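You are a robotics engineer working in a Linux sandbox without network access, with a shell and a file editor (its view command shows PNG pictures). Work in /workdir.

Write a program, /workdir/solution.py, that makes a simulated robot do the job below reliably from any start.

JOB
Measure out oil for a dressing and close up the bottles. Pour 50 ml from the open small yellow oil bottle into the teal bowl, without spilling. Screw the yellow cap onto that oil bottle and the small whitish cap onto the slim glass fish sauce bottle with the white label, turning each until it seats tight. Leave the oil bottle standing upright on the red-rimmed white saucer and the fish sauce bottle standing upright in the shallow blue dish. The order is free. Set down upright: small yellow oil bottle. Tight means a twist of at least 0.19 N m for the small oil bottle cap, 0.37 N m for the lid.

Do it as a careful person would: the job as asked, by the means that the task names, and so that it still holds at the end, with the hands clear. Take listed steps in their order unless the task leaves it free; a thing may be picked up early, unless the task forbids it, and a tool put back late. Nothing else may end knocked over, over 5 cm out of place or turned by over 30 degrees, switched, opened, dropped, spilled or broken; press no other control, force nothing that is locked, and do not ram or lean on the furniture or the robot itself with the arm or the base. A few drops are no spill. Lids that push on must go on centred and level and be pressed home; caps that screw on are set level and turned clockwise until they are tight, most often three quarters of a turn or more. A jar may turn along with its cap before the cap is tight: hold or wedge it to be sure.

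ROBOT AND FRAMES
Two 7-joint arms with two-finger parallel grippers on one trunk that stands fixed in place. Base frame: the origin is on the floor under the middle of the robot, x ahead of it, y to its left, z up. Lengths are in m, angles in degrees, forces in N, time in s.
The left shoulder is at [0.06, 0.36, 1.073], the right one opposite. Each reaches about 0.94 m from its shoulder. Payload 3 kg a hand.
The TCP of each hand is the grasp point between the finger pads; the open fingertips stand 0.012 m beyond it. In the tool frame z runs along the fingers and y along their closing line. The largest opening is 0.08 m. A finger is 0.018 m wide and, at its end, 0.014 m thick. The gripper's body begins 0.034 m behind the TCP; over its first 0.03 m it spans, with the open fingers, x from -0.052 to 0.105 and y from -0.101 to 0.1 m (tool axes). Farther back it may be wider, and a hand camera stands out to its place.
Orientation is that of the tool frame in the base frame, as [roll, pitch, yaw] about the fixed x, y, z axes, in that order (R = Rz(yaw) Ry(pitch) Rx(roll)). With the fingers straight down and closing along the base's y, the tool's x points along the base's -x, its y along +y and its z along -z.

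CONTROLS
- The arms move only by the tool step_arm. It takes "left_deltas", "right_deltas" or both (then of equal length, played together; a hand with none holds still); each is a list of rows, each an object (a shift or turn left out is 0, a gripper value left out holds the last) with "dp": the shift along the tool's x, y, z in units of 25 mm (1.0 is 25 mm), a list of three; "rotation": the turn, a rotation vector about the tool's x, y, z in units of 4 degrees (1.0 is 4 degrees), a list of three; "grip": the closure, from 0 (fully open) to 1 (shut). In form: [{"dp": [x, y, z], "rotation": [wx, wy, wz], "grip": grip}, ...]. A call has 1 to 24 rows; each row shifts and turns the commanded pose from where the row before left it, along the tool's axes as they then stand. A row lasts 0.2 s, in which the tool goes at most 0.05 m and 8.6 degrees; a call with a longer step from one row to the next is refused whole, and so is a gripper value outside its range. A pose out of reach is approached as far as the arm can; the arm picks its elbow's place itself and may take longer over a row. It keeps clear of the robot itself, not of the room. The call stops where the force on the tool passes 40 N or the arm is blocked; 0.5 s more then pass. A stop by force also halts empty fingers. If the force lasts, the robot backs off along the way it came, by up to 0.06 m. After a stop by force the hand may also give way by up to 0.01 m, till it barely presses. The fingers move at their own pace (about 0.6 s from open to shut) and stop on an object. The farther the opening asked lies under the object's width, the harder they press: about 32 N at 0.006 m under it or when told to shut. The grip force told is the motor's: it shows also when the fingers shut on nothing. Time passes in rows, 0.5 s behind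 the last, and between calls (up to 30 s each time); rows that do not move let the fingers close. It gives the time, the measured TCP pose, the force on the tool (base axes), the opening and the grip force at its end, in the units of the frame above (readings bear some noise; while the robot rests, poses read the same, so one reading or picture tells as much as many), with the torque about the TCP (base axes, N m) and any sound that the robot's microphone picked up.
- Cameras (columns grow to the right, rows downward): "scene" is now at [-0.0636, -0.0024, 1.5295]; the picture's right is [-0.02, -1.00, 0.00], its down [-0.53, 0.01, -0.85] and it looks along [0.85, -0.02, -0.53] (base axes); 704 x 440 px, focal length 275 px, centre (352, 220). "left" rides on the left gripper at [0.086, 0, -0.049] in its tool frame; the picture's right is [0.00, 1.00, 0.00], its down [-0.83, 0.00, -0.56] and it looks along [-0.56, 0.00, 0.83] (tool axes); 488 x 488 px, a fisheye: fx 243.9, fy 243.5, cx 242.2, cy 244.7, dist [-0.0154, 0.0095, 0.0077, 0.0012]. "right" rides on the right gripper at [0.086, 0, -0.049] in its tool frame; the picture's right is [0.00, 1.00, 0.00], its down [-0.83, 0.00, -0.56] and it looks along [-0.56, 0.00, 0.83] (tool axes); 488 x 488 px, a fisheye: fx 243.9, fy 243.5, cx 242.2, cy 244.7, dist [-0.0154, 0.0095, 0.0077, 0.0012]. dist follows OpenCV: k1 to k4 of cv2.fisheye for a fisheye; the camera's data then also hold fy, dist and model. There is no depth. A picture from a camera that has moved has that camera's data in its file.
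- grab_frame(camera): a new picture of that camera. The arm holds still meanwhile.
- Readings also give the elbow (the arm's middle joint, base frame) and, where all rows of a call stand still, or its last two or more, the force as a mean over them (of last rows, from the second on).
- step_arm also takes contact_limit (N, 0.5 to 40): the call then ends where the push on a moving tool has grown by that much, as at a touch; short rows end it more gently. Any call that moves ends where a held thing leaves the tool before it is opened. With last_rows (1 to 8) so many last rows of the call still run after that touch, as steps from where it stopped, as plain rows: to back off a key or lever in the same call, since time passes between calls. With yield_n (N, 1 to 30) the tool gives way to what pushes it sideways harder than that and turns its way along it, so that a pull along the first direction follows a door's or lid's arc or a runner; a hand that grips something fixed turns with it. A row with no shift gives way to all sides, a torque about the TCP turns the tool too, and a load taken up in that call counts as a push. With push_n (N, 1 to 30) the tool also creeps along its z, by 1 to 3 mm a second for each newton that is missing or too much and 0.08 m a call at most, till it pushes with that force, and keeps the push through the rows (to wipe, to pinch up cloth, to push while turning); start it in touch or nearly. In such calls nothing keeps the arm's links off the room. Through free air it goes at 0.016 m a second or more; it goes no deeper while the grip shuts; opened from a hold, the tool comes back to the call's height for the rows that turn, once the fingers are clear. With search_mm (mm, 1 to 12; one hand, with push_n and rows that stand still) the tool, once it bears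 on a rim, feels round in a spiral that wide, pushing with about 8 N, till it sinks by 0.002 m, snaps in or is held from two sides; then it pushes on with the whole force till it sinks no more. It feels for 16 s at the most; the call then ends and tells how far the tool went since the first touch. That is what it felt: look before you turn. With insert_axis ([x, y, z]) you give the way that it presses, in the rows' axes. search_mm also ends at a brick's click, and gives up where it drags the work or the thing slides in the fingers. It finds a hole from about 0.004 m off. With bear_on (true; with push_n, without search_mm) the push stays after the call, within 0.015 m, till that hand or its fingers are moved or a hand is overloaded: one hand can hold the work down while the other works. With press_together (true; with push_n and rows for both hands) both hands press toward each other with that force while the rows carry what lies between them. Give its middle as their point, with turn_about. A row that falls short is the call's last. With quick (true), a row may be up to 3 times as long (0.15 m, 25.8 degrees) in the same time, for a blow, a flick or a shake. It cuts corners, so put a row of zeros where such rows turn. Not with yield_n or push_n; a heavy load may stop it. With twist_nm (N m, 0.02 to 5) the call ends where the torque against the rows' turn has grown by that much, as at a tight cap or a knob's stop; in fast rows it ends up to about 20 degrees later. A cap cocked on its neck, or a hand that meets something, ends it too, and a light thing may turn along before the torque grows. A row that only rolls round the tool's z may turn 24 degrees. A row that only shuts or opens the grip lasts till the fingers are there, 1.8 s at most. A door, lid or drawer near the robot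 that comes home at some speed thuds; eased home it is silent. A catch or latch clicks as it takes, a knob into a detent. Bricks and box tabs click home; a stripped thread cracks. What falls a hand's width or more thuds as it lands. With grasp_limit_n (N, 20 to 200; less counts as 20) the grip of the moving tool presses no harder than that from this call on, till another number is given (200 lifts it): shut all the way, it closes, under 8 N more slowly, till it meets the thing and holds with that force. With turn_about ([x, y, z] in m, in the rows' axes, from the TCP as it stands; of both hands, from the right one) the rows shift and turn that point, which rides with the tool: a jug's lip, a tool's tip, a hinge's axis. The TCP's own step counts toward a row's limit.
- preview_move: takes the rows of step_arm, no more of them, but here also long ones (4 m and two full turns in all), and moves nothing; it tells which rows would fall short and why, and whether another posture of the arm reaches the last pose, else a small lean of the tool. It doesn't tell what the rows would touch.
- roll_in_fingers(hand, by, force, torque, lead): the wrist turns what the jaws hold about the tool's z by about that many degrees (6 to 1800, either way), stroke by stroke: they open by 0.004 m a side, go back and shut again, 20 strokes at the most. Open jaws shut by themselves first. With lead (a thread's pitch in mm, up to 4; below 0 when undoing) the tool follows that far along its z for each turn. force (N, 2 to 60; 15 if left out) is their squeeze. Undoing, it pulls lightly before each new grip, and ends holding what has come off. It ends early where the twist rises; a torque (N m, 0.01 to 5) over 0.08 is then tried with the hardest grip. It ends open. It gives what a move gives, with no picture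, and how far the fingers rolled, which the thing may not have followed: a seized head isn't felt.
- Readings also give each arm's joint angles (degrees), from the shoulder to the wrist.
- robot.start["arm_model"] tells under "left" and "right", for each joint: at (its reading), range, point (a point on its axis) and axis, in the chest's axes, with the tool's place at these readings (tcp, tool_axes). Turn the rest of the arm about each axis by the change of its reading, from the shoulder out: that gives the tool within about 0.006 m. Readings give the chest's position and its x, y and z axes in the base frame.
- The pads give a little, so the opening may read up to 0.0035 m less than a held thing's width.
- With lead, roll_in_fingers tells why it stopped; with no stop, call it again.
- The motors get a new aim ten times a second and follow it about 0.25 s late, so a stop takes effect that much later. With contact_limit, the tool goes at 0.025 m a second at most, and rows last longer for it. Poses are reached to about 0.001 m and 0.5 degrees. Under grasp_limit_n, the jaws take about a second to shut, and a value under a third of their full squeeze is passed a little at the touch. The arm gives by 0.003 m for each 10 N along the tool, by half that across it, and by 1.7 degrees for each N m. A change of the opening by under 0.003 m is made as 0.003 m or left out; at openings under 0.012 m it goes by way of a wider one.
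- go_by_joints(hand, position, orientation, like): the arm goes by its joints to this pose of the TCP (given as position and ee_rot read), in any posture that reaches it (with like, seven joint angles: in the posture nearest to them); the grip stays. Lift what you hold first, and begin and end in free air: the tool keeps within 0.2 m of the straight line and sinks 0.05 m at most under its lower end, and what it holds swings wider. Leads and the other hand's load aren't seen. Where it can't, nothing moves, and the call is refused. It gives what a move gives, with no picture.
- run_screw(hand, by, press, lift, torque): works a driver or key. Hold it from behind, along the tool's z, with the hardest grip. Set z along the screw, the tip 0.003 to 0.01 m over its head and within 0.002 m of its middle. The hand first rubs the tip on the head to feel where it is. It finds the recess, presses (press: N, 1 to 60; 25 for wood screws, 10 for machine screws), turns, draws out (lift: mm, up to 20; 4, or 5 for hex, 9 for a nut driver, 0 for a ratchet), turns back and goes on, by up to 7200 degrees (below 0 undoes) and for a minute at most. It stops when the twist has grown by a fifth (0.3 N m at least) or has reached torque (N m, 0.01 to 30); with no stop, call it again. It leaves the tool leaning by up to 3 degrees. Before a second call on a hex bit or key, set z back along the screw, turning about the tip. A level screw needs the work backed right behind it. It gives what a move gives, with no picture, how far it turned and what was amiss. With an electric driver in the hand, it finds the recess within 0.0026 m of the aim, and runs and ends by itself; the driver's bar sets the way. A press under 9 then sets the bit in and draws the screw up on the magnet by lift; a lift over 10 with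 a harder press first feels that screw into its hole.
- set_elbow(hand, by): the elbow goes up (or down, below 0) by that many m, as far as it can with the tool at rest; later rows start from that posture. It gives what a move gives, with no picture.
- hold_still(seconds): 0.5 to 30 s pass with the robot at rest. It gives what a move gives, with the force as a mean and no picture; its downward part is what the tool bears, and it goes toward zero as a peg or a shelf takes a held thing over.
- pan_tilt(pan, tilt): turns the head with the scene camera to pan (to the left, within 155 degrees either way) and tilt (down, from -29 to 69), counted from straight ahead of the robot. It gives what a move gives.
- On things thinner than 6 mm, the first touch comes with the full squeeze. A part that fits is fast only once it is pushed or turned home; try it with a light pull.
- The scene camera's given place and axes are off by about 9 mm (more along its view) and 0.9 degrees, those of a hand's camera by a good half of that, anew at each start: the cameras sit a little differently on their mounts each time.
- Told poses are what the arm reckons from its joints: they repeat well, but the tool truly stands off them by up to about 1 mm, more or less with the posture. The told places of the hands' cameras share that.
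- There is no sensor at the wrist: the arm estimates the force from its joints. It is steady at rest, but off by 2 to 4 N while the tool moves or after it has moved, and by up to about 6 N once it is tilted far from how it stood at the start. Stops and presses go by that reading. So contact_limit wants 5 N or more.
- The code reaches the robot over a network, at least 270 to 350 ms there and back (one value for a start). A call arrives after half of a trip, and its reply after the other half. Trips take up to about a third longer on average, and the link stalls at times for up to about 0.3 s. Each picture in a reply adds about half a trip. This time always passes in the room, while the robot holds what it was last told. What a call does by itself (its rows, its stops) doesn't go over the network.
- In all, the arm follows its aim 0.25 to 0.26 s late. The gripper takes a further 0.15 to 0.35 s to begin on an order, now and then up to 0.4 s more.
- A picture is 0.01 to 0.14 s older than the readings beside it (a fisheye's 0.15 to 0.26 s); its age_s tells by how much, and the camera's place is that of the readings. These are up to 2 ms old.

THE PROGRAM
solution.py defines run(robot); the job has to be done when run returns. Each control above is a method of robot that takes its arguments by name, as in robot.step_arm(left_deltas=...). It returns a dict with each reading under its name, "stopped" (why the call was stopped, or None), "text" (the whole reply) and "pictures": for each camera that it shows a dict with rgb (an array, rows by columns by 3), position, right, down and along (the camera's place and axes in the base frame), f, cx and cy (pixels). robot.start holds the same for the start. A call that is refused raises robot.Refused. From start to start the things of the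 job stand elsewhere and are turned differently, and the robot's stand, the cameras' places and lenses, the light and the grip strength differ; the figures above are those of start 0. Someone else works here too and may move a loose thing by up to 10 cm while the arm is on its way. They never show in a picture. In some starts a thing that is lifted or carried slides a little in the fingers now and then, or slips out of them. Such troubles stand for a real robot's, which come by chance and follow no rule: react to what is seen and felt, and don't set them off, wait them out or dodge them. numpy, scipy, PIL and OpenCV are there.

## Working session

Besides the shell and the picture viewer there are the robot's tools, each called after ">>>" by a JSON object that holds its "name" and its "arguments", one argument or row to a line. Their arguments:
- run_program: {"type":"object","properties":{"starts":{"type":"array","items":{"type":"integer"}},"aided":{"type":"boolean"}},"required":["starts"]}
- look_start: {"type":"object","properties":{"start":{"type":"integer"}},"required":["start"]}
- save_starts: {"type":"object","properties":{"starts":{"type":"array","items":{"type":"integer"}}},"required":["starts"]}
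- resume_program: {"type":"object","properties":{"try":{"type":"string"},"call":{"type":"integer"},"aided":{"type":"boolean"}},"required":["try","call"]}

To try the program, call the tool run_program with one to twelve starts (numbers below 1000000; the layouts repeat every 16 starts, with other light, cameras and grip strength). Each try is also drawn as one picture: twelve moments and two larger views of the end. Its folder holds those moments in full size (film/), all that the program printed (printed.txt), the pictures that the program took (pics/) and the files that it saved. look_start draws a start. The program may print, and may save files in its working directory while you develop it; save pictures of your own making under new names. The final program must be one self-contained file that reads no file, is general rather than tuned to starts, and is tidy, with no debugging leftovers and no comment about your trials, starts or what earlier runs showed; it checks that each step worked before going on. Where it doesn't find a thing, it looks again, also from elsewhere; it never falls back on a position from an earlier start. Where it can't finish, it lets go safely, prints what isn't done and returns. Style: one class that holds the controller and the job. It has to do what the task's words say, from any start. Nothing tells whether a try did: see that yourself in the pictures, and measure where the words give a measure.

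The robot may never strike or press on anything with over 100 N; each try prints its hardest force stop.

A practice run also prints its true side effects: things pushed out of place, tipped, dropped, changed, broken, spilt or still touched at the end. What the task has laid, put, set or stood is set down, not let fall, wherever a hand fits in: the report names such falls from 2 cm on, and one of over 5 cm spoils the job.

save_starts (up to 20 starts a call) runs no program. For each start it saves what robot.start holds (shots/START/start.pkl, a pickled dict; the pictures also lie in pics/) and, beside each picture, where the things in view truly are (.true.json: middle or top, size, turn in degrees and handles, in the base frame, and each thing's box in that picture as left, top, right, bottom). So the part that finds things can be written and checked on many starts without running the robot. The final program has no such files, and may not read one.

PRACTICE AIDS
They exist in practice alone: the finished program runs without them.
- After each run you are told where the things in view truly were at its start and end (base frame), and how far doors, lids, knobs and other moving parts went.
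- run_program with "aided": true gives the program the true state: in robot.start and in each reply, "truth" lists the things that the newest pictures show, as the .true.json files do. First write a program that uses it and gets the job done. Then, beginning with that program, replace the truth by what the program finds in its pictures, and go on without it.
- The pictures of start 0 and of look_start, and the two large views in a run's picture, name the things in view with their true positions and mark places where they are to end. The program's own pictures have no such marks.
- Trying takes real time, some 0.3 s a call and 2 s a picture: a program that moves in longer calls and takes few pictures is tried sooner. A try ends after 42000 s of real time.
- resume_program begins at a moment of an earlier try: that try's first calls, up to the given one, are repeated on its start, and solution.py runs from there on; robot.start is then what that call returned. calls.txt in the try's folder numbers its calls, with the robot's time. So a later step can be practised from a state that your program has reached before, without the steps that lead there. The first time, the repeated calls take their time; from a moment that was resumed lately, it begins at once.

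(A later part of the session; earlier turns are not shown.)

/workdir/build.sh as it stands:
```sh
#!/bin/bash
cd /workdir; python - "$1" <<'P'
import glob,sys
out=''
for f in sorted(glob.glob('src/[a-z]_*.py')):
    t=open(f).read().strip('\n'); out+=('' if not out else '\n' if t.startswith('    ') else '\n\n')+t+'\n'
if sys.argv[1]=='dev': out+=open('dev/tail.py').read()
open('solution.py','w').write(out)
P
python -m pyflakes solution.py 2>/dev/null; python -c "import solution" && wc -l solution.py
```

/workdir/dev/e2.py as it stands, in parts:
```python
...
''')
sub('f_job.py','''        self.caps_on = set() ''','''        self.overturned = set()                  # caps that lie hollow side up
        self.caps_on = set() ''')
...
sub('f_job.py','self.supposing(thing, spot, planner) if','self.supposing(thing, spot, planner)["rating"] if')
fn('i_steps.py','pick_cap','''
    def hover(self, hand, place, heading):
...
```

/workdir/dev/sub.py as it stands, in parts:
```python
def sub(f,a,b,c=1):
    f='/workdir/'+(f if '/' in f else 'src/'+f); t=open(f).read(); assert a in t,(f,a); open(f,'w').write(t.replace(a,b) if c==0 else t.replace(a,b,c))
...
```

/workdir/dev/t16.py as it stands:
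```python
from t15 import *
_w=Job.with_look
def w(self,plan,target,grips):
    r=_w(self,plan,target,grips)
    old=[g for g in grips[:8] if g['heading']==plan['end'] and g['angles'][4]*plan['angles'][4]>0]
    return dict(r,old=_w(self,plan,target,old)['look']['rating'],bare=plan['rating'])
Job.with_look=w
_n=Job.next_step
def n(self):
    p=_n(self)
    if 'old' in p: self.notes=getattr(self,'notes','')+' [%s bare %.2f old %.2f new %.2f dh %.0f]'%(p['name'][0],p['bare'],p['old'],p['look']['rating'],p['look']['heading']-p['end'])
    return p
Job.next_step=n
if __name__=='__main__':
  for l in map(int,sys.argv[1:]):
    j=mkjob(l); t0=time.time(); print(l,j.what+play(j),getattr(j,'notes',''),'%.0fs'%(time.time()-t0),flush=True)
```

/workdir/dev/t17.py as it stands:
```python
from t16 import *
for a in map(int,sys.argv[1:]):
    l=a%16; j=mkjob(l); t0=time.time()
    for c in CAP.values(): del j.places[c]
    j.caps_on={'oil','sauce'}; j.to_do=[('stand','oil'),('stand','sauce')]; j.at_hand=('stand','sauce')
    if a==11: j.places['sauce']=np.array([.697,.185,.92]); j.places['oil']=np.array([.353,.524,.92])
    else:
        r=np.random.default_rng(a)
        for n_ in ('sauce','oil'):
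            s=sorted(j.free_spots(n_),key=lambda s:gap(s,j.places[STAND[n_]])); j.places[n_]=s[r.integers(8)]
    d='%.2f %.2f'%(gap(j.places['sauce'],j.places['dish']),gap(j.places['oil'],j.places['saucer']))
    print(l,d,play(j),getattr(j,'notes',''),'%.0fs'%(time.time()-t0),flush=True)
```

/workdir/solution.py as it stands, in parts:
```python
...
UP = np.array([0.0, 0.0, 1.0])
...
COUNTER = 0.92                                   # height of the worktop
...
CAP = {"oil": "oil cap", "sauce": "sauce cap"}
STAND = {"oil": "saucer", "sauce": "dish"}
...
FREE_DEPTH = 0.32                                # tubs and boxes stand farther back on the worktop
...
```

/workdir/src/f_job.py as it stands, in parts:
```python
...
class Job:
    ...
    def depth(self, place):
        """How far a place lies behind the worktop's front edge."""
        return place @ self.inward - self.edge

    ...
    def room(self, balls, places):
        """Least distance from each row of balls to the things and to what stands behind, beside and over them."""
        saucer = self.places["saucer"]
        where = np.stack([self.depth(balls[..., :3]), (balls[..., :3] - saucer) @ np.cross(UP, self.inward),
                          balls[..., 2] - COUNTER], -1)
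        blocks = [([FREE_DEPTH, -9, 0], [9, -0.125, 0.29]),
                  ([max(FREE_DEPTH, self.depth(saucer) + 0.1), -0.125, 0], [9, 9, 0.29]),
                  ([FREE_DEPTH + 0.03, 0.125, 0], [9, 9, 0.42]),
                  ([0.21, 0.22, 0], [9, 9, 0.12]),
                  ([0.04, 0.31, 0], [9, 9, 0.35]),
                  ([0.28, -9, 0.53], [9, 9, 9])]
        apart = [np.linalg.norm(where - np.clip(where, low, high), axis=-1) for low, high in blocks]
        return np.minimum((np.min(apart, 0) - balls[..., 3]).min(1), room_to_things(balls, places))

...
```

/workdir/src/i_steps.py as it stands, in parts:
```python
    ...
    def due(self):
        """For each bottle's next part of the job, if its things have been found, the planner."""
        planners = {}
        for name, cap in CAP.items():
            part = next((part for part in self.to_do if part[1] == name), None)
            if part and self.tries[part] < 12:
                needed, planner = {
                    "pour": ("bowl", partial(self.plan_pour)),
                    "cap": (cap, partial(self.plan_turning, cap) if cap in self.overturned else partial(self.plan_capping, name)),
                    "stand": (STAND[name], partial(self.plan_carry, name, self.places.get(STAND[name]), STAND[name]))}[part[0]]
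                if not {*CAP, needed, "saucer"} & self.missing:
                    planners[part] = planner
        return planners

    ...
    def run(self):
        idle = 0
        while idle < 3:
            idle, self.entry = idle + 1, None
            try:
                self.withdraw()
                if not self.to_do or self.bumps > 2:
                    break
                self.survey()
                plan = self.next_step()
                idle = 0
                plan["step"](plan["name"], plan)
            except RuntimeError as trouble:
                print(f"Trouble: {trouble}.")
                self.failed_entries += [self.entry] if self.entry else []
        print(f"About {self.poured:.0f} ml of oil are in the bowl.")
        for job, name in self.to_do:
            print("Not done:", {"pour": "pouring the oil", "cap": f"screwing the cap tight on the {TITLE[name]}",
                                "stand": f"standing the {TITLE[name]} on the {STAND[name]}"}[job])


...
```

View /tmp/m.png

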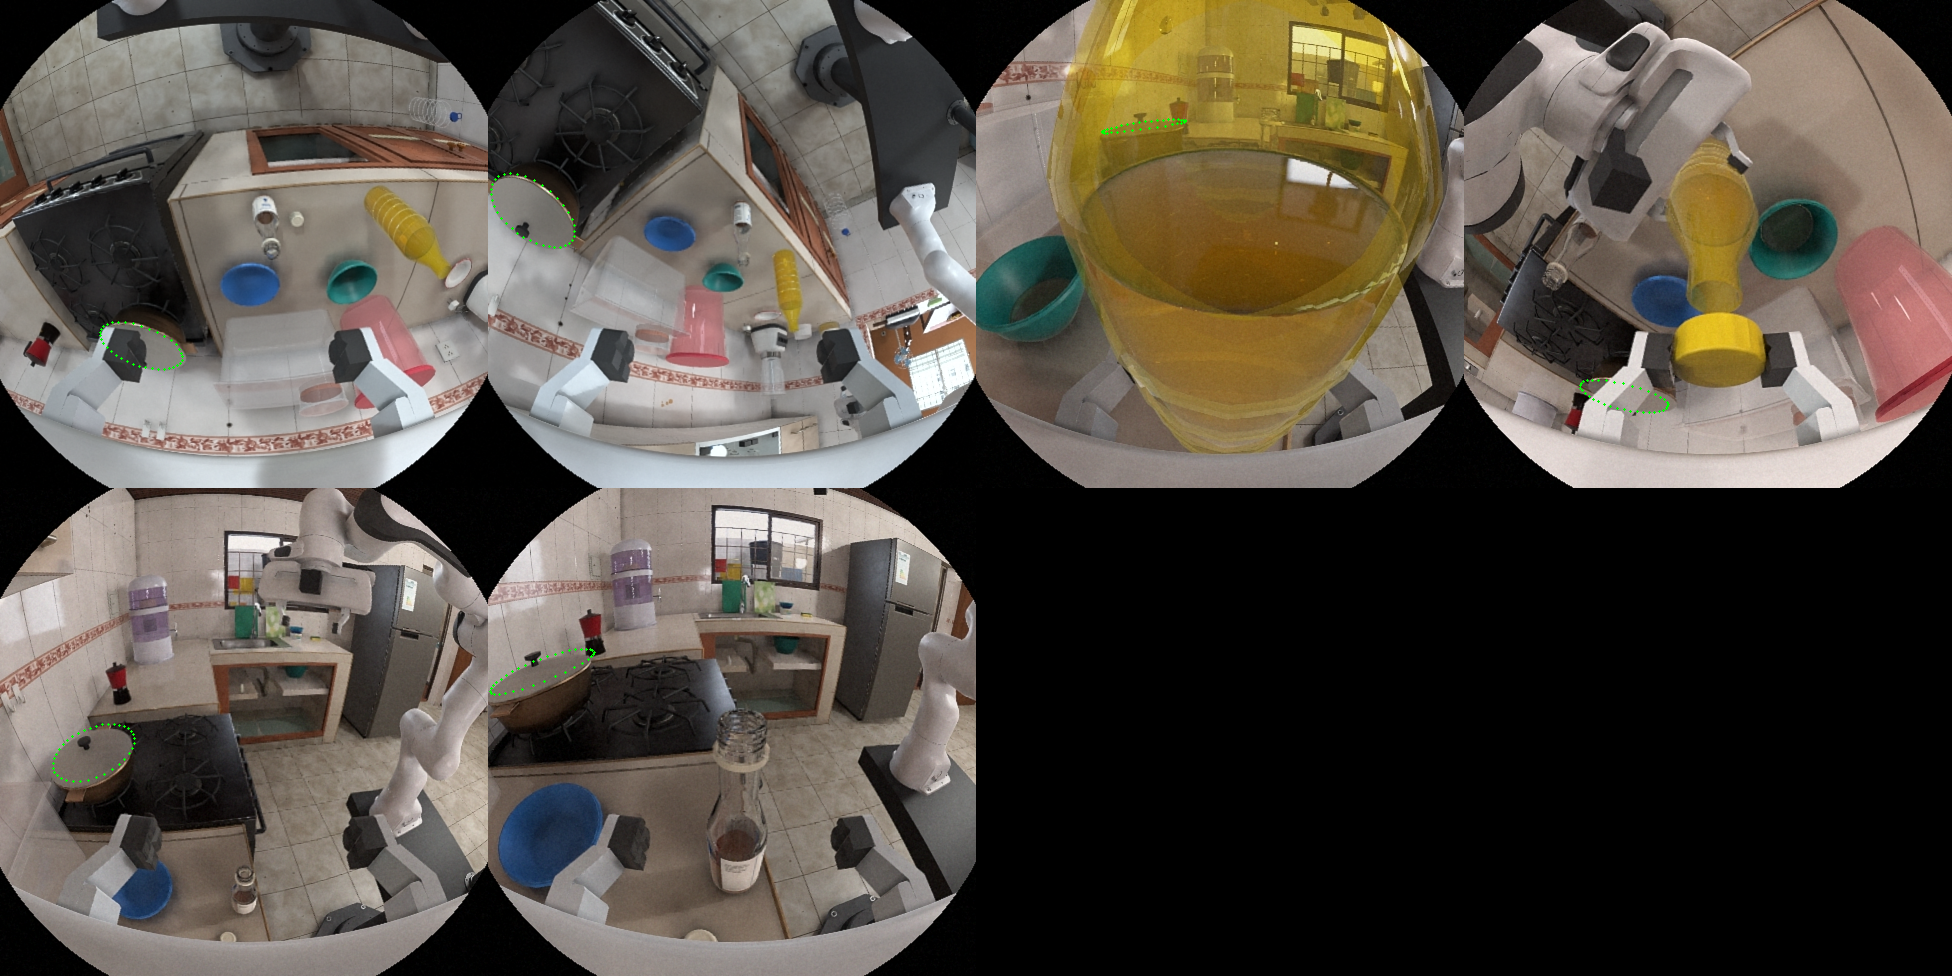

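```bash
cd /workdir/dev; cat > /tmp/e3.py <<'E'
from sub import *
sub('f_job.py','''        saucer = self.places["saucer"]
        where = np.stack([self.depth(balls[..., :3]), (balls[..., :3] - saucer) @ np.cross(UP, self.inward),
                          balls[..., 2] - COUNTER], -1)
        blocks = [([FREE_DEPTH, -9, 0], [9, -0.125, 0.29]),
''','''        saucer, along = self.places["saucer"], np.cross(UP, self.inward)
        where = np.stack([self.depth(balls[..., :3]), (balls[..., :3] - saucer) @ along, balls[..., 2] - COUNTER], -1)
        stove = (self.places["dish"] - saucer) @ along - 0.17 if "dish" in self.places else -1
        blocks = [([0.25, -9, 0], [9, stove, 0.12]),
                  ([FREE_DEPTH, -9, 0], [9, -0.125, 0.29]),
''')
sub('i_steps.py','''{*CAP, needed, "saucer"} & self.missing''','''{*CAP, *STAND.values(), needed} & self.missing''')
sub('i_steps.py','''            idle, self.entry = idle + 1, None
''','''            idle, bumps, self.entry = idle + 1, self.bumps, None
''')
sub('i_steps.py','''                self.failed_entries += [self.entry] if self.entry else []
''','''                if self.entry:
                    self.failed_entries += [self.entry] * (4 if self.bumps > bumps else 1)
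''')
E
PYTHONPATH=. python /tmp/e3.py; cd ..; ./build.sh; awk 'length>130' solution.py; cd dev;  timeout 560 ./par.sh t16.py 14 11 10 0 8 1 9 2 12 3 15 4 5 6 7 | cut -c1-230; ./par.sh t17.py 11 14 30 27 26 42 43 46 16 17 18 19 20 21 22 23 24 25 28 29 31 32 33 34 35 36 37 38 39 40 41 44 45 47 58 59 | cut -c1-150
```

```text
1772 solution.py
14 |pour l .93|MV o l .90|cap o l .90|put o l .77|MV s l 1.09|cap s r 1.09|put s r 1.48  [o bare 0.77 old 0.77 new 0.77 dh 0] [s bare 1.48 old 1.48 new 1.48 dh 0] 10s
10 |pour l .76|MV s l .79|MV o l .79|cap o l .79|MV s l .68|put o l .68|MV sc l .89|MV s l .89|cap s l .89|put s l 1.60  [o bare 0.68 old 0.68 new 0.68 dh 0] [s bare 1.60 old 1.60 new 1.60 dh 0] 60s
8 |pour l 1.43|MV o l .59|cap o l .59|put o l .77|MV s l 1.10|cap s r 1.10|put s r 1.08  [o bare 0.77 old 0.77 new 0.77 dh 0] [s bare 1.08 old 1.08 new 1.08 dh 0] 29s
9 |pour l .98|MV s l 1.10|cap s r 1.10|put s r 1.04|MV o l 1.10|cap o l 1.10|put o l .77  [s bare 1.04 old 1.04 new 1.04 dh 0] [o bare 0.77 old 0.77 new 0.77 dh 0] 22s
12 |pour l .97|MV o l .92|cap o l .92|put o l .72|MV s r 1.07|cap s r 1.07|put s r 1.58  [o bare 0.72 old 0.72 new 0.72 dh 0] [s bare 1.58 old 1.58 new 1.58 dh 0] 9s
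15 |MV s r .80|cap s r .80|put s r 1.60|pour l 1.27|MV o l 1.10|cap o l 1.10|put o l .77  [s bare 1.60 old 1.60 new 1.60 dh 0] [o bare 0.77 old 0.77 new 0.77 dh 0] 9s
5 |pour l 1.51|MV o l .58|cap o l .58|put o l .77|MV s l 1.03|cap s r 1.03|put s r 1.36  [o bare 0.77 old 0.77 new 0.77 dh 0] [s bare 1.36 old 1.36 new 1.36 dh 0] 18s
7 |pour l 1.18|cap o l .87|put o l .77|MV s r 1.10|cap s r 1.10|put s r 1.10  [o bare 0.77 old 0.77 new 0.77 dh 0] [s bare 1.10 old 1.10 new 1.10 dh 0] 8s
11 |pour l .61|MV o l .61|cap o l .75|MV s l .56|MV sc l .56|MV s l .69|cap s l .69|MV s l .58|MV o l .65|put s l .65|put o l .19  [s bare 0.66 old 0.65 new 0.65 dh 0] [o bare 0.19 old 0.19 new 0.19 dh 0] 88s
0 |pour l 1.24|MV o l 1.10|cap o l 1.10|put o l .77|MV s r .80|cap s r .80|put s r 1.60  [o bare 0.77 old 0.77 new 0.77 dh 0] [s bare 1.60 old 1.60 new 1.60 dh 0] 18s
1 |pour l 1.50|cap s r .82|put s r 1.60|MV o l 1.04|cap o l 1.04|put o l .77  [s bare 1.60 old 1.60 new 1.60 dh 0] [o bare 0.77 old 0.77 new 0.77 dh 0] 8s
2 |pour l .97|MV s l .79|cap s r .79|put s r 1.47|MV o l .97|cap o l 1.08|put o l .77  [s bare 1.47 old 1.47 new 1.47 dh 0] [o bare 0.77 old 0.77 new 0.77 dh 0] 14s
3 |pour l 1.60|MV o l 1.10|cap o l 1.10|put o l .77|MV s r 1.10|cap s r 1.10|put s r 1.53  [o bare 0.77 old 0.77 new 0.77 dh 0] [s bare 1.53 old 1.53 new 1.53 dh 0] 8s
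4 |MV s l 1.09|cap s r 1.09|pour l .72|put s r 1.44|MV o l 1.10|cap o l 1.10|put o l .77  [s bare 1.44 old 1.44 new 1.44 dh 0] [o bare 0.77 old 0.77 new 0.77 dh 0] 15s
6 |pour l .71|cap s r 1.00|put s r 1.39|MV o l 1.10|cap o l 1.10|put o l .77  [s bare 1.39 old 1.39 new 1.39 dh 0] [o bare 0.77 old 0.77 new 0.77 dh 0] 12s
11 0.13 0.35 |MV s r .64|put s l .64|put o l .19  [s bare 0.64 old 0.64 new 0.64 dh 0] [o bare 0.19 old 0.19 new 0.19 dh 0] 5s
14 0.11 0.15 |put s r 1.48|MV o l .77|put o l .77  [s bare 1.60 old 0.17 new 1.48 dh 60] [o bare 0.77 old 0.77 new 0.77 dh 0] 2s
10 0.14 0.19 |put s l 1.60|MV o l .70|put o l .70  [s bare 1.60 old 1.60 new 1.60 dh 0] [o bare 0.70 old 0.70 new 0.70 dh 0] 2s
11 0.14 0.23 |put s l .54|MV o l .19|put o l .19  [s bare 0.65 old 0.54 new 0.54 dh 0] [o bare 0.19 old 0.19 new 0.19 dh 0] 3s
0 0.14 0.15 |put s r 1.60|put o l .77  [s bare 1.60 old 1.60 new 1.60 dh 0] [o bare 0.77 old 0.77 new 0.77 dh 0] 1s
2 0.14 0.13 |put s r 1.57|put o l .77  [s bare 1.60 old 0.81 new 1.57 dh 60] [o bare 0.77 old -1.76 new 0.77 dh -100] 1s
4 0.14 0.13 |put s r 1.44|put o l .77  [s bare 1.59 old -0.89 new 1.44 dh 70] [o bare 0.77 old -1.50 new 0.77 dh -40] 1s
6 0.15 0.13 |put s r 1.50|put o l .77  [s bare 1.60 old -0.61 new 1.50 dh 60] [o bare 0.77 old 0.77 new 0.77 dh 0] 1s
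8 0.14 0.14 |put s r .89|put o l .77  [s bare 1.54 old 0.89 new 0.89 dh 0] [o bare 0.77 old 0.77 new 0.77 dh 0] 1s
12 0.14 0.19 |put s r 1.58|put o l .72  [s bare 1.58 old 0.01 new 1.58 dh -30] [o bare 0.72 old 0.72 new 0.72 dh 0] 1s
15 0.13 0.16 |put s r 1.60|put o l .77  [s bare 1.60 old 1.60 new 1.60 dh 0] [o bare 0.77 old -1.21 new 0.77 dh -90] 1s
1 0.14 0.14 |put s r 1.60|put o l .77  [s bare 1.60 old 1.60 new 1.60 dh 0] [o bare 0.77 old 0.77 new 0.77 dh 0] 1s
3 0.12 0.18 |put s r 1.60|MV o l .77|put o l .77  [s bare 1.60 old -0.25 new 1.60 dh 70] [o bare 0.77 old 0.77 new 0.77 dh 0] 2s
5 0.12 0.15 |put s r 1.24|put o l .77  [s bare 1.60 old -0.37 new 1.24 dh 70] [o bare 0.77 old 0.77 new 0.77 dh 0] 1s
7 0.16 0.15 |put s r 1.10|put o l .77  [s bare 1.49 old -0.76 new 1.10 dh 60] [o bare 0.77 old 0.77 new 0.77 dh 0] 1s
9 0.13 0.16 |put s r 1.11|put o l .77  [s bare 1.43 old -0.58 new 1.11 dh 50] [o bare 0.77 old 0.77 new 0.77 dh 0] 1s
13 0.14 0.15 |put s r 1.60|put o l .77  [s bare 1.60 old 1.60 new 1.60 dh 0] [o bare 0.77 old -0.02 new 0.77 dh -10] 1s
10 0.13 0.18 |put s l 1.60|MV o l .70|put o l .70  [s bare 1.60 old 1.60 new 1.60 dh 0] [o bare 0.70 old 0.70 new 0.70 dh 0] 2s
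14 0.12 0.19 |put s r 1.07|put o l .54  [s bare 1.60 old -0.16 new 1.07 dh 70] [o bare 0.77 old -1.04 new 0.54 dh -10] 1s
11 0.12 0.23 |put s l .55|MV o l .19|put o l .19  [s bare 0.65 old 0.02 new 0.55 dh 10] [o bare 0.19 old 0.19 new 0.19 dh 0] 3s
10 0.11 0.21 |put s l 1.60|MV o l .70|put o l .70  [s bare 1.60 old 1.60 new 1.60 dh 0] [o bare 0.70 old 0.70 new 0.70 dh 0] 2s
14 0.13 0.19 |put s r 1.48|put o l .77  [s bare 1.48 old 1.48 new 1.48 dh 0] [o bare 0.77 old 0.77 new 0.77 dh 0] 1s
1 0.13 0.16 |put s r 1.60|put o l .77  [s bare 1.60 old 1.60 new 1.60 dh 0] [o bare 0.77 old -1.64 new 0.77 dh -90] 1s
3 0.13 0.19 |put s r 1.28|MV o l .77|put o l .77  [s bare 1.60 old -0.50 new 1.28 dh 80] [o bare 0.77 old 0.77 new 0.77 dh 0] 1s
5 0.13 0.16 |put s r .78|put o l .77  [s bare 1.60 old 0.18 new 0.78 dh -20] [o bare 0.77 old 0.77 new 0.77 dh 0] 1s
7 0.12 0.15 |put s r 1.10|put o l .59  [s bare 1.59 old -0.16 new 1.10 dh 60] [o bare 0.77 old -1.50 new 0.59 dh -10] 1s
9 0.13 0.13 |put s r 1.11|put o l .77  [s bare 1.42 old -0.16 new 1.11 dh 50] [o bare 0.77 old 0.77 new 0.77 dh 0] 1s
13 0.14 0.13 |put s r 1.60|put o l .77  [s bare 1.60 old 1.60 new 1.60 dh 0] [o bare 0.77 old 0.77 new 0.77 dh 0] 1s
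0 0.15 0.14 |put s r 1.60|put o l .77  [s bare 1.60 old 1.60 new 1.60 dh 0] [o bare 0.77 old -1.50 new 0.77 dh -100] 1s
2 0.11 0.13 |put s r 1.02|put o l .77  [s bare 1.60 old -1.05 new 1.02 dh -20] [o bare 0.77 old 0.77 new 0.77 dh 0] 1s
4 0.12 0.13 |put s r 1.41|put o l .77  [s bare 1.60 old 1.41 new 1.41 dh 0] [o bare 0.77 old 0.77 new 0.77 dh 0] 1s
6 0.13 0.14 |put s r 1.50|put o l .77  [s bare 1.60 old -0.10 new 1.50 dh 60] [o bare 0.77 old 0.57 new 0.77 dh 10] 1s
8 0.14 0.16 |put s r .64|put o l .77  [s bare 1.54 old -0.81 new 0.64 dh -30] [o bare 0.77 old 0.77 new 0.77 dh 0] 1s
12 0.14 0.15 |put s r 1.58|MV o l .72|put o l .72  [s bare 1.58 old 0.01 new 1.58 dh -30] [o bare 0.72 old 0.72 new 0.72 dh 0] 2s
15 0.11 0.16 |put s r 1.60|put o l .64  [s bare 1.60 old 1.60 new 1.60 dh 0] [o bare 0.77 old -1.29 new 0.64 dh -40] 1s
11 0.16 0.22 |MV s r .64|put s l .64|put o l .19  [s bare 0.64 old 0.64 new 0.64 dh 0] [o bare 0.19 old 0.19 new 0.19 dh 0] 6s
```

```bash
cd /workdir; rm -rf /tmp/src_v8; cp -r src /tmp/src_v8; ./build.sh; grep -c "class Dev" solution.py; md5sum solution.py
```

```text
1772 solution.py
0
f620b0e22c7124cc828781dd296e40ca  solution.py
```

>>> {"name": "run_program", "arguments": {
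  "starts": [800,802,805,807,808,809,810,811,812,813,814,815]
}}

```text
start 800: the program ran to its end; ended at 851 s after 560 calls; force stops 0; side effects: none; picture: runs/048_start800/film.png
truly, at the start (base frame, m): fish sauce bottle middle [0.726, -0.148, 1.004], turned 133.0 degrees; shallow dish middle [0.703, -0.274, 0.935], turned -84.0 degrees; small oil bottle middle [0.784, 0.139, 1.043], turned -130.0 degrees; cheese bowl middle [0.815, -0.03, 0.948], turned -95.0 degrees; saucer middle [0.757, 0.451, 0.927], turned -124.0 degrees; small oil bottle cap middle [0.702, 0.175, 0.927], turned -95.0 degrees
truly, at the end (base frame, m): fish sauce bottle middle [0.707, -0.272, 1.008], turned 128.0 degrees; shallow dish middle [0.703, -0.274, 0.935], turned -84.0 degrees; small oil bottle middle [0.759, 0.452, 1.047], turned -117.0 degrees; cheese bowl middle [0.815, -0.03, 0.948], turned -95.0 degrees; saucer middle [0.757, 0.451, 0.927], turned -124.0 degrees; small oil bottle cap middle [0.759, 0.452, 1.166], turned -153.0 degrees; lid middle [0.707, -0.272, 1.087], turned 126.0 degrees
truly, parts that move: blender pulse button slides from 0 (shut) to 4 (open) mm: -0 at the start, -0 to -0 on the way, -0 at the end; blender high button slides from 0 (shut) to 4 (open) mm: -0 at the start, -0 to -0 on the way, -0 at the end; blender medium button slides from 0 (shut) to 4 (open) mm: -0 at the start, -0 to -0 on the way, -0 at the end; blender low button slides from 0 (shut) to 4 (open) mm: -0 at the start, -0 to -0 on the way, -0 at the end; blender off button slides from 0 (shut) to 4 (open) mm: -0 at the start, -0 to -0 on the way, -0 at the end; blender rotor turns from 0 (shut) to 360 (open) degrees: -0 at the start,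 -0 to -0 on the way, -0 at the end; igniter button slides from 0 (shut) to 4 (open) mm: -0 at the start, -0 to -0 on the way, -0 at the end; back left burner knob turns from 0 (shut) to 180 (open) degrees: 0 at the start, 0 to 0 on the way, 0 at the end
Trouble: the oil bottle slid in the fingers.
About 49 ml of oil are in the bowl.

start 802: the program ran to its end; ended at 681 s after 472 calls; force stops 0; side effects: none; picture: runs/048_start802/film.png
truly, at the start (base frame, m): fish sauce bottle middle [0.633, -0.029, 1.004], turned 2.0 degrees; shallow dish middle [0.818, -0.28, 0.935], turned 66.0 degrees; small oil bottle middle [0.817, 0.15, 1.043], turned 25.0 degrees; cheese bowl middle [0.802, -0.024, 0.948], turned -131.0 degrees; saucer middle [0.733, 0.399, 0.927], turned 85.0 degrees; lid middle [0.674, -0.112, 0.929], turned -92.0 degrees
truly, at the end (base frame, m): fish sauce bottle middle [0.821, -0.279, 1.008], turned -29.0 degrees; shallow dish middle [0.818, -0.28, 0.935], turned 66.0 degrees; small oil bottle middle [0.734, 0.401, 1.047], turned 31.0 degrees; cheese bowl middle [0.802, -0.024, 0.948], turned -131.0 degrees; saucer middle [0.733, 0.399, 0.927], turned 85.0 degrees; small oil bottle cap middle [0.734, 0.401, 1.166], turned -152.0 degrees
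truly, parts that move: igniter button slides from 0 (shut) to 4 (open) mm: -0 at the start, -0 to -0 on the way, -0 at the end; back left burner knob turns from 0 (shut) to 180 (open) degrees: 0 at the start, 0 to 0 on the way, 0 at the end; front left burner knob turns from 0 (shut) to 180 (open) degrees: 0 at the start, 0 to 0 on the way, 0 at the end; blender pulse button slides from 0 (shut) to 4 (open) mm: -0 at the start, -0 to -0 on the way, -0 at the end; blender high button slides from 0 (shut) to 4 (open) mm: -0 at the start, -0 to -0 on the way, -0 at the end; blender medium button slides from 0 (shut) to 4 (open) mm: -0 at the start, -0 to -0 on the way, -0 at the end; blender low button slides from 0 (shut) to 4 (open) mm: -0 at the start, -0 to -0 on the way, -0 at the end; blender off button slides from 0 (shut) to 4 (open) mm: -0 at the start, -0 to -0 on the way, -0 at the end
About 49 ml of oil are in the bowl.

start 805: the program ran to its end; ended at 703 s after 470 calls; force stops 0; side effects: none; picture: runs/048_start805/film.png
truly, at the start (base frame, m): fish sauce bottle middle [0.621, -0.296, 1.004], turned 97.0 degrees; shallow dish middle [0.797, -0.278, 0.935], turned -83.0 degrees; small oil bottle middle [0.666, 0.057, 1.043], turned -161.0 degrees; cheese bowl middle [0.836, 0.071, 0.948], turned 0.0 degrees; saucer middle [0.832, 0.481, 0.927], turned -64.0 degrees
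truly, at the end (base frame, m): fish sauce bottle middle [0.798, -0.281, 1.008], turned 67.0 degrees; shallow dish middle [0.797, -0.278, 0.935], turned -83.0 degrees; small oil bottle middle [0.831, 0.484, 1.047], turned -153.0 degrees; cheese bowl middle [0.836, 0.071, 0.948], turned 0.0 degrees; saucer middle [0.832, 0.481, 0.927], turned -64.0 degrees; small oil bottle cap middle [0.831, 0.484, 1.166], turned 145.0 degrees
truly, parts that move: blender pulse button slides from 0 (shut) to 4 (open) mm: -0 at the start, -0 to -0 on the way, -0 at the end; blender high button slides from 0 (shut) to 4 (open) mm: -0 at the start, -0 to -0 on the way, -0 at the end; blender medium button slides from 0 (shut) to 4 (open) mm: -0 at the start, -0 to -0 on the way, -0 at the end; blender low button slides from 0 (shut) to 4 (open) mm: -0 at the start, -0 to -0 on the way, -0 at the end; blender off button slides from 0 (shut) to 4 (open) mm: -0 at the start, -0 to -0 on the way, -0 at the end; blender rotor turns from 0 (shut) to 360 (open) degrees: -0 at the start, -0 to -0 on the way, -0 at the end; igniter button slides from 0 (shut) to 4 (open) mm: -0 at the start, -0 to -0 on the way, -0 at the end; back left burner knob turns from 0 (shut) to 180 (open) degrees: 0 at the start, 0 to 0 on the way, 0 at the end
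About 49 ml of oil are in the bowl.

start 807: the program ran to its end; ended at 621 s after 431 calls; force stops 0; side effects: none; picture: runs/048_start807/film.png
truly, at the start (base frame, m): fish sauce bottle middle [0.657, -0.108, 1.004], turned -85.0 degrees; shallow dish middle [0.797, -0.151, 0.935], turned 32.0 degrees; small oil bottle middle [0.603, 0.102, 1.043], turned -62.0 degrees; cheese bowl middle [0.749, 0.055, 0.948], turned -80.0 degrees; saucer middle [0.74, 0.592, 0.927], turned -158.0 degrees
truly, at the end (base frame, m): fish sauce bottle middle [0.8, -0.147, 1.008], turned -112.0 degrees; shallow dish middle [0.797, -0.151, 0.935], turned 32.0 degrees; small oil bottle middle [0.74, 0.594, 1.047], turned -58.0 degrees; cheese bowl middle [0.749, 0.055, 0.948], turned -80.0 degrees; saucer middle [0.74, 0.592, 0.927], turned -158.0 degrees; small oil bottle cap middle [0.74, 0.594, 1.166], turned -148.0 degrees
truly, parts that move: blender pulse button slides from 0 (shut) to 4 (open) mm: -0 at the start, -0 to -0 on the way, -0 at the end; blender high button slides from 0 (shut) to 4 (open) mm: -0 at the start, -0 to -0 on the way, -0 at the end; blender medium button slides from 0 (shut) to 4 (open) mm: -0 at the start, -0 to -0 on the way, -0 at the end; blender low button slides from 0 (shut) to 4 (open) mm: -0 at the start, -0 to -0 on the way, -0 at the end; blender off button slides from 0 (shut) to 4 (open) mm: -0 at the start, -0 to -0 on the way, -0 at the end; blender rotor turns from 0 (shut) to 360 (open) degrees: -0 at the start, -0 to -0 on the way, -0 at the end; igniter button slides from 0 (shut) to 4 (open) mm: -0 at the start, -0 to -0 on the way, -0 at the end; back left burner knob turns from 0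 (shut) to 180 (open) degrees: 0 at the start, 0 to 0 on the way, 0 at the end
Trouble: the oil bottle slid in the fingers.
About 48 ml of oil are in the bowl.

start 808: the program ran to its end; ended at 715 s after 470 calls; force stops 0; side effects: none; picture: runs/048_start808/film.png
truly, at the start (base frame, m): fish sauce bottle middle [0.686, -0.105, 1.004], turned 26.0 degrees; shallow dish middle [0.783, -0.289, 0.935], turned 154.0 degrees; small oil bottle middle [0.626, 0.108, 1.043], turned -147.0 degrees; cheese bowl middle [0.788, 0.114, 0.948], turned -71.0 degrees; saucer middle [0.844, 0.508, 0.927], turned 178.0 degrees; lid middle [0.614, -0.123, 0.929], turned -92.0 degrees
truly, at the end (base frame, m): fish sauce bottle middle [0.784, -0.287, 1.008], turned -8.0 degrees; shallow dish middle [0.783, -0.289, 0.935], turned 154.0 degrees; small oil bottle middle [0.844, 0.509, 1.047], turned -150.0 degrees; cheese bowl middle [0.788, 0.114, 0.948], turned -71.0 degrees; saucer middle [0.844, 0.508, 0.927], turned 178.0 degrees; small oil bottle cap middle [0.844, 0.509, 1.166], turned 118.0 degrees; lid middle [0.784, -0.287, 1.087], turned 124.0 degrees
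truly, parts that move: blender pulse button slides from 0 (shut) to 4 (open) mm: -0 at the start, -0 to -0 on the way, -0 at the end; blender high button slides from 0 (shut) to 4 (open) mm: -0 at the start, -0 to -0 on the way, -0 at the end; blender medium button slides from 0 (shut) to 4 (open) mm: -0 at the start, -0 to -0 on the way, -0 at the end; blender low button slides from 0 (shut) to 4 (open) mm: -0 at the start, -0 to -0 on the way, -0 at the end; blender off button slides from 0 (shut) to 4 (open) mm: -0 at the start, -0 to -0 on the way, -0 at the end; blender rotor turns from 0 (shut) to 360 (open) degrees: -0 at the start, -0 to -0 on the way, -0 at the end; igniter button slides from 0 (shut) to 4 (open) mm: -0 at the start, -0 to -0 on the way, -0 at the end; back left burner knob turns from 0 (shut) to 180 (open) degrees: 0 at the start, 0 to 0 on the way, 0 at the end
About 48 ml of oil are in the bowl.

start 809: the program ran to its end; ended at 782 s after 511 calls; force stops 0; side effects: none; picture: runs/048_start809/film.png
truly, at the start (base frame, m): fish sauce bottle middle [0.623, -0.084, 1.004], turned 26.0 degrees; shallow dish middle [0.77, -0.355, 0.935], turned -49.0 degrees; small oil bottle middle [0.794, 0.109, 1.043], turned -140.0 degrees; cheese bowl middle [0.772, -0.082, 0.948], turned -85.0 degrees; saucer middle [0.722, 0.475, 0.927], turned 86.0 degrees
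truly, at the end (base frame, m): fish sauce bottle middle [0.774, -0.355, 1.008], turned -8.0 degrees; shallow dish middle [0.77, -0.355, 0.935], turned -49.0 degrees; small oil bottle middle [0.723, 0.477, 1.047], turned -135.0 degrees; cheese bowl middle [0.772, -0.082, 0.948], turned -85.0 degrees; saucer middle [0.722, 0.475, 0.927], turned 86.0 degrees; small oil bottle cap middle [0.723, 0.477, 1.166], turned 84.0 degrees; lid middle [0.774, -0.355, 1.087], turned 178.0 degrees
truly, parts that move: igniter button slides from 0 (shut) to 4 (open) mm: -0 at the start, -0 to -0 on the way, -0 at the end; back left burner knob turns from 0 (shut) to 180 (open) degrees: 0 at the start, 0 to 0 on the way, 0 at the end; front left burner knob turns from 0 (shut) to 180 (open) degrees: 0 at the start, 0 to 0 on the way, 0 at the end; blender pulse button slides from 0 (shut) to 4 (open) mm: -0 at the start, -0 to -0 on the way, -0 at the end; blender high button slides from 0 (shut) to 4 (open) mm: -0 at the start, -0 to -0 on the way, -0 at the end; blender medium button slides from 0 (shut) to 4 (open) mm: -0 at the start, -0 to -0 on the way, -0 at the end; blender low button slides from 0 (shut) to 4 (open) mm: -0 at the start, -0 to -0 on the way, -0 at the end; blender off button slides from 0 (shut) to 4 (open) mm: -0 at the start, -0 to -0 on the way, -0 at the end
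Trouble: the oil bottle slid in the fingers.
About 50 ml of oil are in the bowl.

start 810: the program ran to its end; ended at 1090 s after 678 calls; force stops 0; side effects: none; picture: runs/048_start810/film.png
truly, at the start (base frame, m): fish sauce bottle middle [0.568, 0.352, 1.004], turned -53.0 degrees; shallow dish middle [0.759, 0.218, 0.935], turned -89.0 degrees; small oil bottle middle [0.581, 0.652, 1.043], turned -55.0 degrees; cheese bowl middle [0.721, 0.509, 0.948], turned 35.0 degrees; saucer middle [0.497, 0.948, 0.927], turned -34.0 degrees
truly, at the end (base frame, m): fish sauce bottle middle [0.761, 0.222, 1.008], turned -66.0 degrees; shallow dish middle [0.759, 0.218, 0.935], turned -89.0 degrees; small oil bottle middle [0.496, 0.949, 1.047], turned 16.0 degrees; cheese bowl middle [0.721, 0.509, 0.948], turned 35.0 degrees; saucer middle [0.497, 0.948, 0.927], turned -34.0 degrees; small oil bottle cap middle [0.496, 0.949, 1.166], turned 167.0 degrees
truly, parts that move: igniter button slides from 0 (shut) to 4 (open) mm: -0 at the start, -0 to -0 on the way, -0 at the end; back left burner knob turns from 0 (shut) to 180 (open) degrees: 0 at the start, 0 to 0 on the way, 0 at the end; blender pulse button slides from 0 (shut) to 4 (open) mm: -0 at the start, -0 to -0 on the way, -0 at the end; blender rotor turns from 0 (shut) to 360 (open) degrees: -0 at the start, -0 to -0 on the way, -0 at the end; blender low button slides from 0 (shut) to 4 (open) mm: -0 at the start, -0 to -0 on the way, -0 at the end; blender off button slides from 0 (shut) to 4 (open) mm: -0 at the start, -0 to -0 on the way, -0 at the end; blender medium button slides from 0 (shut) to 4 (open) mm: -0 at the start, -0 to -0 on the way, -0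 at the end; blender high button slides from 0 (shut) to 4 (open) mm: -0 at the start, -0 to -0 on the way, -0 at the end
Trouble: the oil bottle slid in the fingers.
Trouble: the fish sauce bottle slipped out of the left hand.
About 48 ml of oil are in the bowl.

start 811: the program ran to its end; ended at 1071 s after 652 calls; force stops 0; side effects: none; picture: runs/048_start811/film.png
truly, at the start (base frame, m): fish sauce bottle middle [0.509, 0.324, 1.004], turned -96.0 degrees; shallow dish middle [0.798, 0.268, 0.935], turned -128.0 degrees; small oil bottle middle [0.49, 0.625, 1.043], turned -9.0 degrees; cheese bowl middle [0.655, 0.391, 0.948], turned 121.0 degrees; saucer middle [0.49, 0.842, 0.927], turned -64.0 degrees
truly, at the end (base frame, m): fish sauce bottle middle [0.799, 0.27, 1.008], turned -117.0 degrees; shallow dish middle [0.798, 0.268, 0.935], turned -128.0 degrees; small oil bottle middle [0.486, 0.842, 1.047], turned 111.0 degrees; cheese bowl middle [0.655, 0.391, 0.948], turned 121.0 degrees; saucer middle [0.49, 0.842, 0.927], turned -64.0 degrees; small oil bottle cap middle [0.486, 0.842, 1.166], turned -151.0 degrees; small blue glass middle [0.629, 0.802, 1.514], turned -50.0 degrees; wine glass middle [0.476, 0.921, 1.575], turned -50.0 degrees; tall tub lid middle [0.695, 0.708, 1.196], turned -50.0 degrees; mug middle [0.687, 0.692, 1.541], turned 120.0 degrees
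truly, parts that move: back left burner knob turns from 0 (shut) to 180 (open) degrees: 0 at the start, 0 to 0 on the way, 0 at the end; front left burner knob turns from 0 (shut) to 180 (open) degrees: 0 at the start, 0 to 0 on the way, 0 at the end; igniter button slides from 0 (shut) to 4 (open) mm: -0 at the start, -0 to -0 on the way, -0 at the end; blender pulse button slides from 0 (shut) to 4 (open) mm: -0 at the start, -0 to -0 on the way, -0 at the end; blender high button slides from 0 (shut) to 4 (open) mm: -0 at the start, -0 to -0 on the way, -0 at the end; blender medium button slides from 0 (shut) to 4 (open) mm: -0 at the start, -0 to -0 on the way, -0 at the end; blender low button slides from 0 (shut) to 4 (open) mm: -0 at the start, -0 to -0 on the way, -0 at the end; blender rotor turns from 0 (shut) to 360 (open) degrees: -0 at the start, -0 to -0 on the way, -0 at the end
About 49 ml of oil are in the bowl.

start 812: the program ran to its end; ended at 824 s after 495 calls; force stops 0; side effects: none; picture: runs/048_start812/film.png
truly, at the start (base frame, m): fish sauce bottle middle [0.692, 0.032, 1.004], turned 142.0 degrees; shallow dish middle [0.76, -0.235, 0.935], turned 16.0 degrees; small oil bottle middle [0.665, 0.138, 1.043], turned 145.0 degrees; cheese bowl middle [0.797, 0.062, 0.948], turned -86.0 degrees; saucer middle [0.861, 0.402, 0.927], turned -8.0 degrees; small oil bottle cap middle [0.655, 0.249, 0.927], turned -86.0 degrees; lid middle [0.636, -0.083, 0.929], turned -86.0 degrees
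truly, at the end (base frame, m): fish sauce bottle middle [0.76, -0.237, 1.008], turned 116.0 degrees; shallow dish middle [0.76, -0.235, 0.935], turned 16.0 degrees; small oil bottle middle [0.671, 0.234, 1.043], turned 176.0 degrees; cheese bowl middle [0.797, 0.062, 0.948], turned -86.0 degrees; saucer middle [0.861, 0.402, 0.927], turned -8.0 degrees; lid middle [0.76, -0.237, 1.087], turned 106.0 degrees
truly, parts that move: igniter button slides from 0 (shut) to 4 (open) mm: -0 at the start, -0 to -0 on the way, -0 at the end; back left burner knob turns from 0 (shut) to 180 (open) degrees: 0 at the start, 0 to 0 on the way, 0 at the end; front left burner knob turns from 0 (shut) to 180 (open) degrees: 0 at the start, 0 to 0 on the way, 0 at the end; oven knob turns from 0 (shut) to 240 (open) degrees: 0 at the start, 0 to 0 on the way, 0 at the end
Trouble: the oil bottle slid in the fingers.
Trouble: the oil cap slipped out of the left hand.
Trouble: no way to go on.
Trouble: no way to go on.
Trouble: no way to go on.
About 49 ml of oil are in the bowl.
Not done: screwing the cap tight on the oil bottle
Not done: standing the oil bottle on the saucer

start 813: the program ran to its end; ended at 899 s after 547 calls; force stops 0; side effects: none; picture: runs/048_start813/film.png
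truly, at the start (base frame, m): fish sauce bottle middle [0.586, -0.214, 1.004], turned 2.0 degrees; shallow dish middle [0.763, -0.315, 0.935], turned 21.0 degrees; small oil bottle middle [0.785, 0.052, 1.043], turned 4.0 degrees; cheese bowl middle [0.69, -0.083, 0.948], turned 154.0 degrees; saucer middle [0.671, 0.412, 0.927], turned 165.0 degrees; lid middle [0.636, -0.196, 0.929], turned -93.0 degrees
truly, at the end (base frame, m): fish sauce bottle middle [0.764, -0.313, 1.008], turned -16.0 degrees; shallow dish middle [0.763, -0.315, 0.935], turned 21.0 degrees; small oil bottle middle [0.67, 0.412, 1.047], turned 6.0 degrees; cheese bowl middle [0.69, -0.083, 0.948], turned 154.0 degrees; saucer middle [0.671, 0.412, 0.927], turned 165.0 degrees; small oil bottle cap middle [0.67, 0.412, 1.166], turned -152.0 degrees; lid middle [0.764, -0.313, 1.087], turned -102.0 degrees
truly, parts that move: blender pulse button slides from 0 (shut) to 4 (open) mm: -0 at the start, -0 to -0 on the way, -0 at the end; blender high button slides from 0 (shut) to 4 (open) mm: -0 at the start, -0 to -0 on the way, -0 at the end; blender medium button slides from 0 (shut) to 4 (open) mm: -0 at the start, -0 to -0 on the way, -0 at the end; blender low button slides from 0 (shut) to 4 (open) mm: -0 at the start, -0 to -0 on the way, -0 at the end; blender off button slides from 0 (shut) to 4 (open) mm: -0 at the start, -0 to -0 on the way, -0 at the end; blender rotor turns from 0 (shut) to 360 (open) degrees: -0 at the start, -0 to -0 on the way, -0 at the end; igniter button slides from 0 (shut) to 4 (open) mm: -0 at the start, -0 to -0 on the way, -0 at the end; back left burner knob turns from 0 (shut) to 180 (open) degrees: 0 at the start, 0 to 0 on the way, 0 at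 the end
About 50 ml of oil are in the bowl.

start 814: the program ran to its end; ended at 716 s after 482 calls; force stops 0; side effects: none; picture: runs/048_start814/film.png
truly, at the start (base frame, m): fish sauce bottle middle [0.588, -0.081, 1.004], turned -93.0 degrees; shallow dish middle [0.79, -0.104, 0.935], turned 71.0 degrees; small oil bottle middle [0.568, 0.171, 1.043], turned -42.0 degrees; cheese bowl middle [0.771, 0.144, 0.948], turned -83.0 degrees; saucer middle [0.803, 0.613, 0.927], turned 43.0 degrees; lid middle [0.618, -0.011, 0.929], turned -83.0 degrees; small oil bottle cap middle [0.618, 0.322, 0.927], turned -83.0 degrees
truly, at the end (base frame, m): fish sauce bottle middle [0.79, -0.1, 1.008], turned -116.0 degrees; shallow dish middle [0.79, -0.104, 0.935], turned 71.0 degrees; small oil bottle middle [0.8, 0.617, 1.047], turned 3.0 degrees; cheese bowl middle [0.771, 0.144, 0.948], turned -83.0 degrees; saucer middle [0.803, 0.613, 0.927], turned 43.0 degrees; small oil bottle cap middle [0.8, 0.617, 1.166], turned -118.0 degrees
truly, parts that move: blender pulse button slides from 0 (shut) to 4 (open) mm: -0 at the start, -0 to -0 on the way, -0 at the end; blender high button slides from 0 (shut) to 4 (open) mm: -0 at the start, -0 to -0 on the way, -0 at the end; blender medium button slides from 0 (shut) to 4 (open) mm: -0 at the start, -0 to -0 on the way, -0 at the end; blender low button slides from 0 (shut) to 4 (open) mm: -0 at the start, -0 to -0 on the way, -0 at the end; blender rotor turns from 0 (shut) to 360 (open) degrees: -0 at the start, -0 to -0 on the way, -0 at the end; blender off button slides from 0 (shut) to 4 (open) mm: -0 at the start, -0 to -0 on the way, -0 at the end; igniter button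 slides from 0 (shut) to 4 (open) mm: -0 at the start, -0 to -0 on the way, -0 at the end; back left burner knob turns from 0 (shut) to 180 (open) degrees: 0 at the start, 0 to 0 on the way, 0 at the end
Trouble: the fish sauce bottle is no longer where it was.
About 52 ml of oil are in the bowl.

start 815: the program ran to its end; ended at 741 s after 507 calls; force stops 0; side effects: none; picture: runs/048_start815/film.png
truly, at the start (base frame, m): fish sauce bottle middle [0.659, 0.118, 1.004], turned -73.0 degrees; shallow dish middle [0.828, -0.122, 0.935], turned -170.0 degrees; small oil bottle middle [0.793, 0.232, 1.043], turned -61.0 degrees; cheese bowl middle [0.858, 0.06, 0.948], turned 17.0 degrees; saucer middle [0.705, 0.454, 0.927], turned 27.0 degrees
truly, at the end (base frame, m): fish sauce bottle middle [0.83, -0.119, 1.008], turned -81.0 degrees; shallow dish middle [0.828, -0.122, 0.935], turned -170.0 degrees; small oil bottle middle [0.704, 0.455, 1.047], turned -61.0 degrees; cheese bowl middle [0.858, 0.06, 0.948], turned 17.0 degrees; saucer middle [0.705, 0.454, 0.927], turned 27.0 degrees; small oil bottle cap middle [0.704, 0.455, 1.166], turned -168.0 degrees
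truly, parts that move: igniter button slides from 0 (shut) to 4 (open) mm: -0 at the start, -0 to -0 on the way, -0 at the end; back left burner knob turns from 0 (shut) to 180 (open) degrees: 0 at the start, 0 to 0 on the way, 0 at the end; front left burner knob turns from 0 (shut) to 180 (open) degrees: 0 at the start, 0 to 0 on the way, 0 at the end; blender pulse button slides from 0 (shut) to 4 (open) mm: -0 at the start, -0 to -0 on the way, -0 at the end; blender high button slides from 0 (shut) to 4 (open) mm: -0 at the start, -0 to -0 on the way, -0 at the end; blender rotor turns from 0 (shut) to 360 (open) degrees: -0 at the start, -0 to -0 on the way, -0 at the end; blender medium button slides from 0 (shut) to 4 (open) mm: -0 at the start, -0 to -0 on the way, -0 at the end; blender low button slides from 0 (shut) to 4 (open) mm: -0 at the start, -0 to -0 on the way, -0 at the end
About 49 ml of oil are in the bowl.
```

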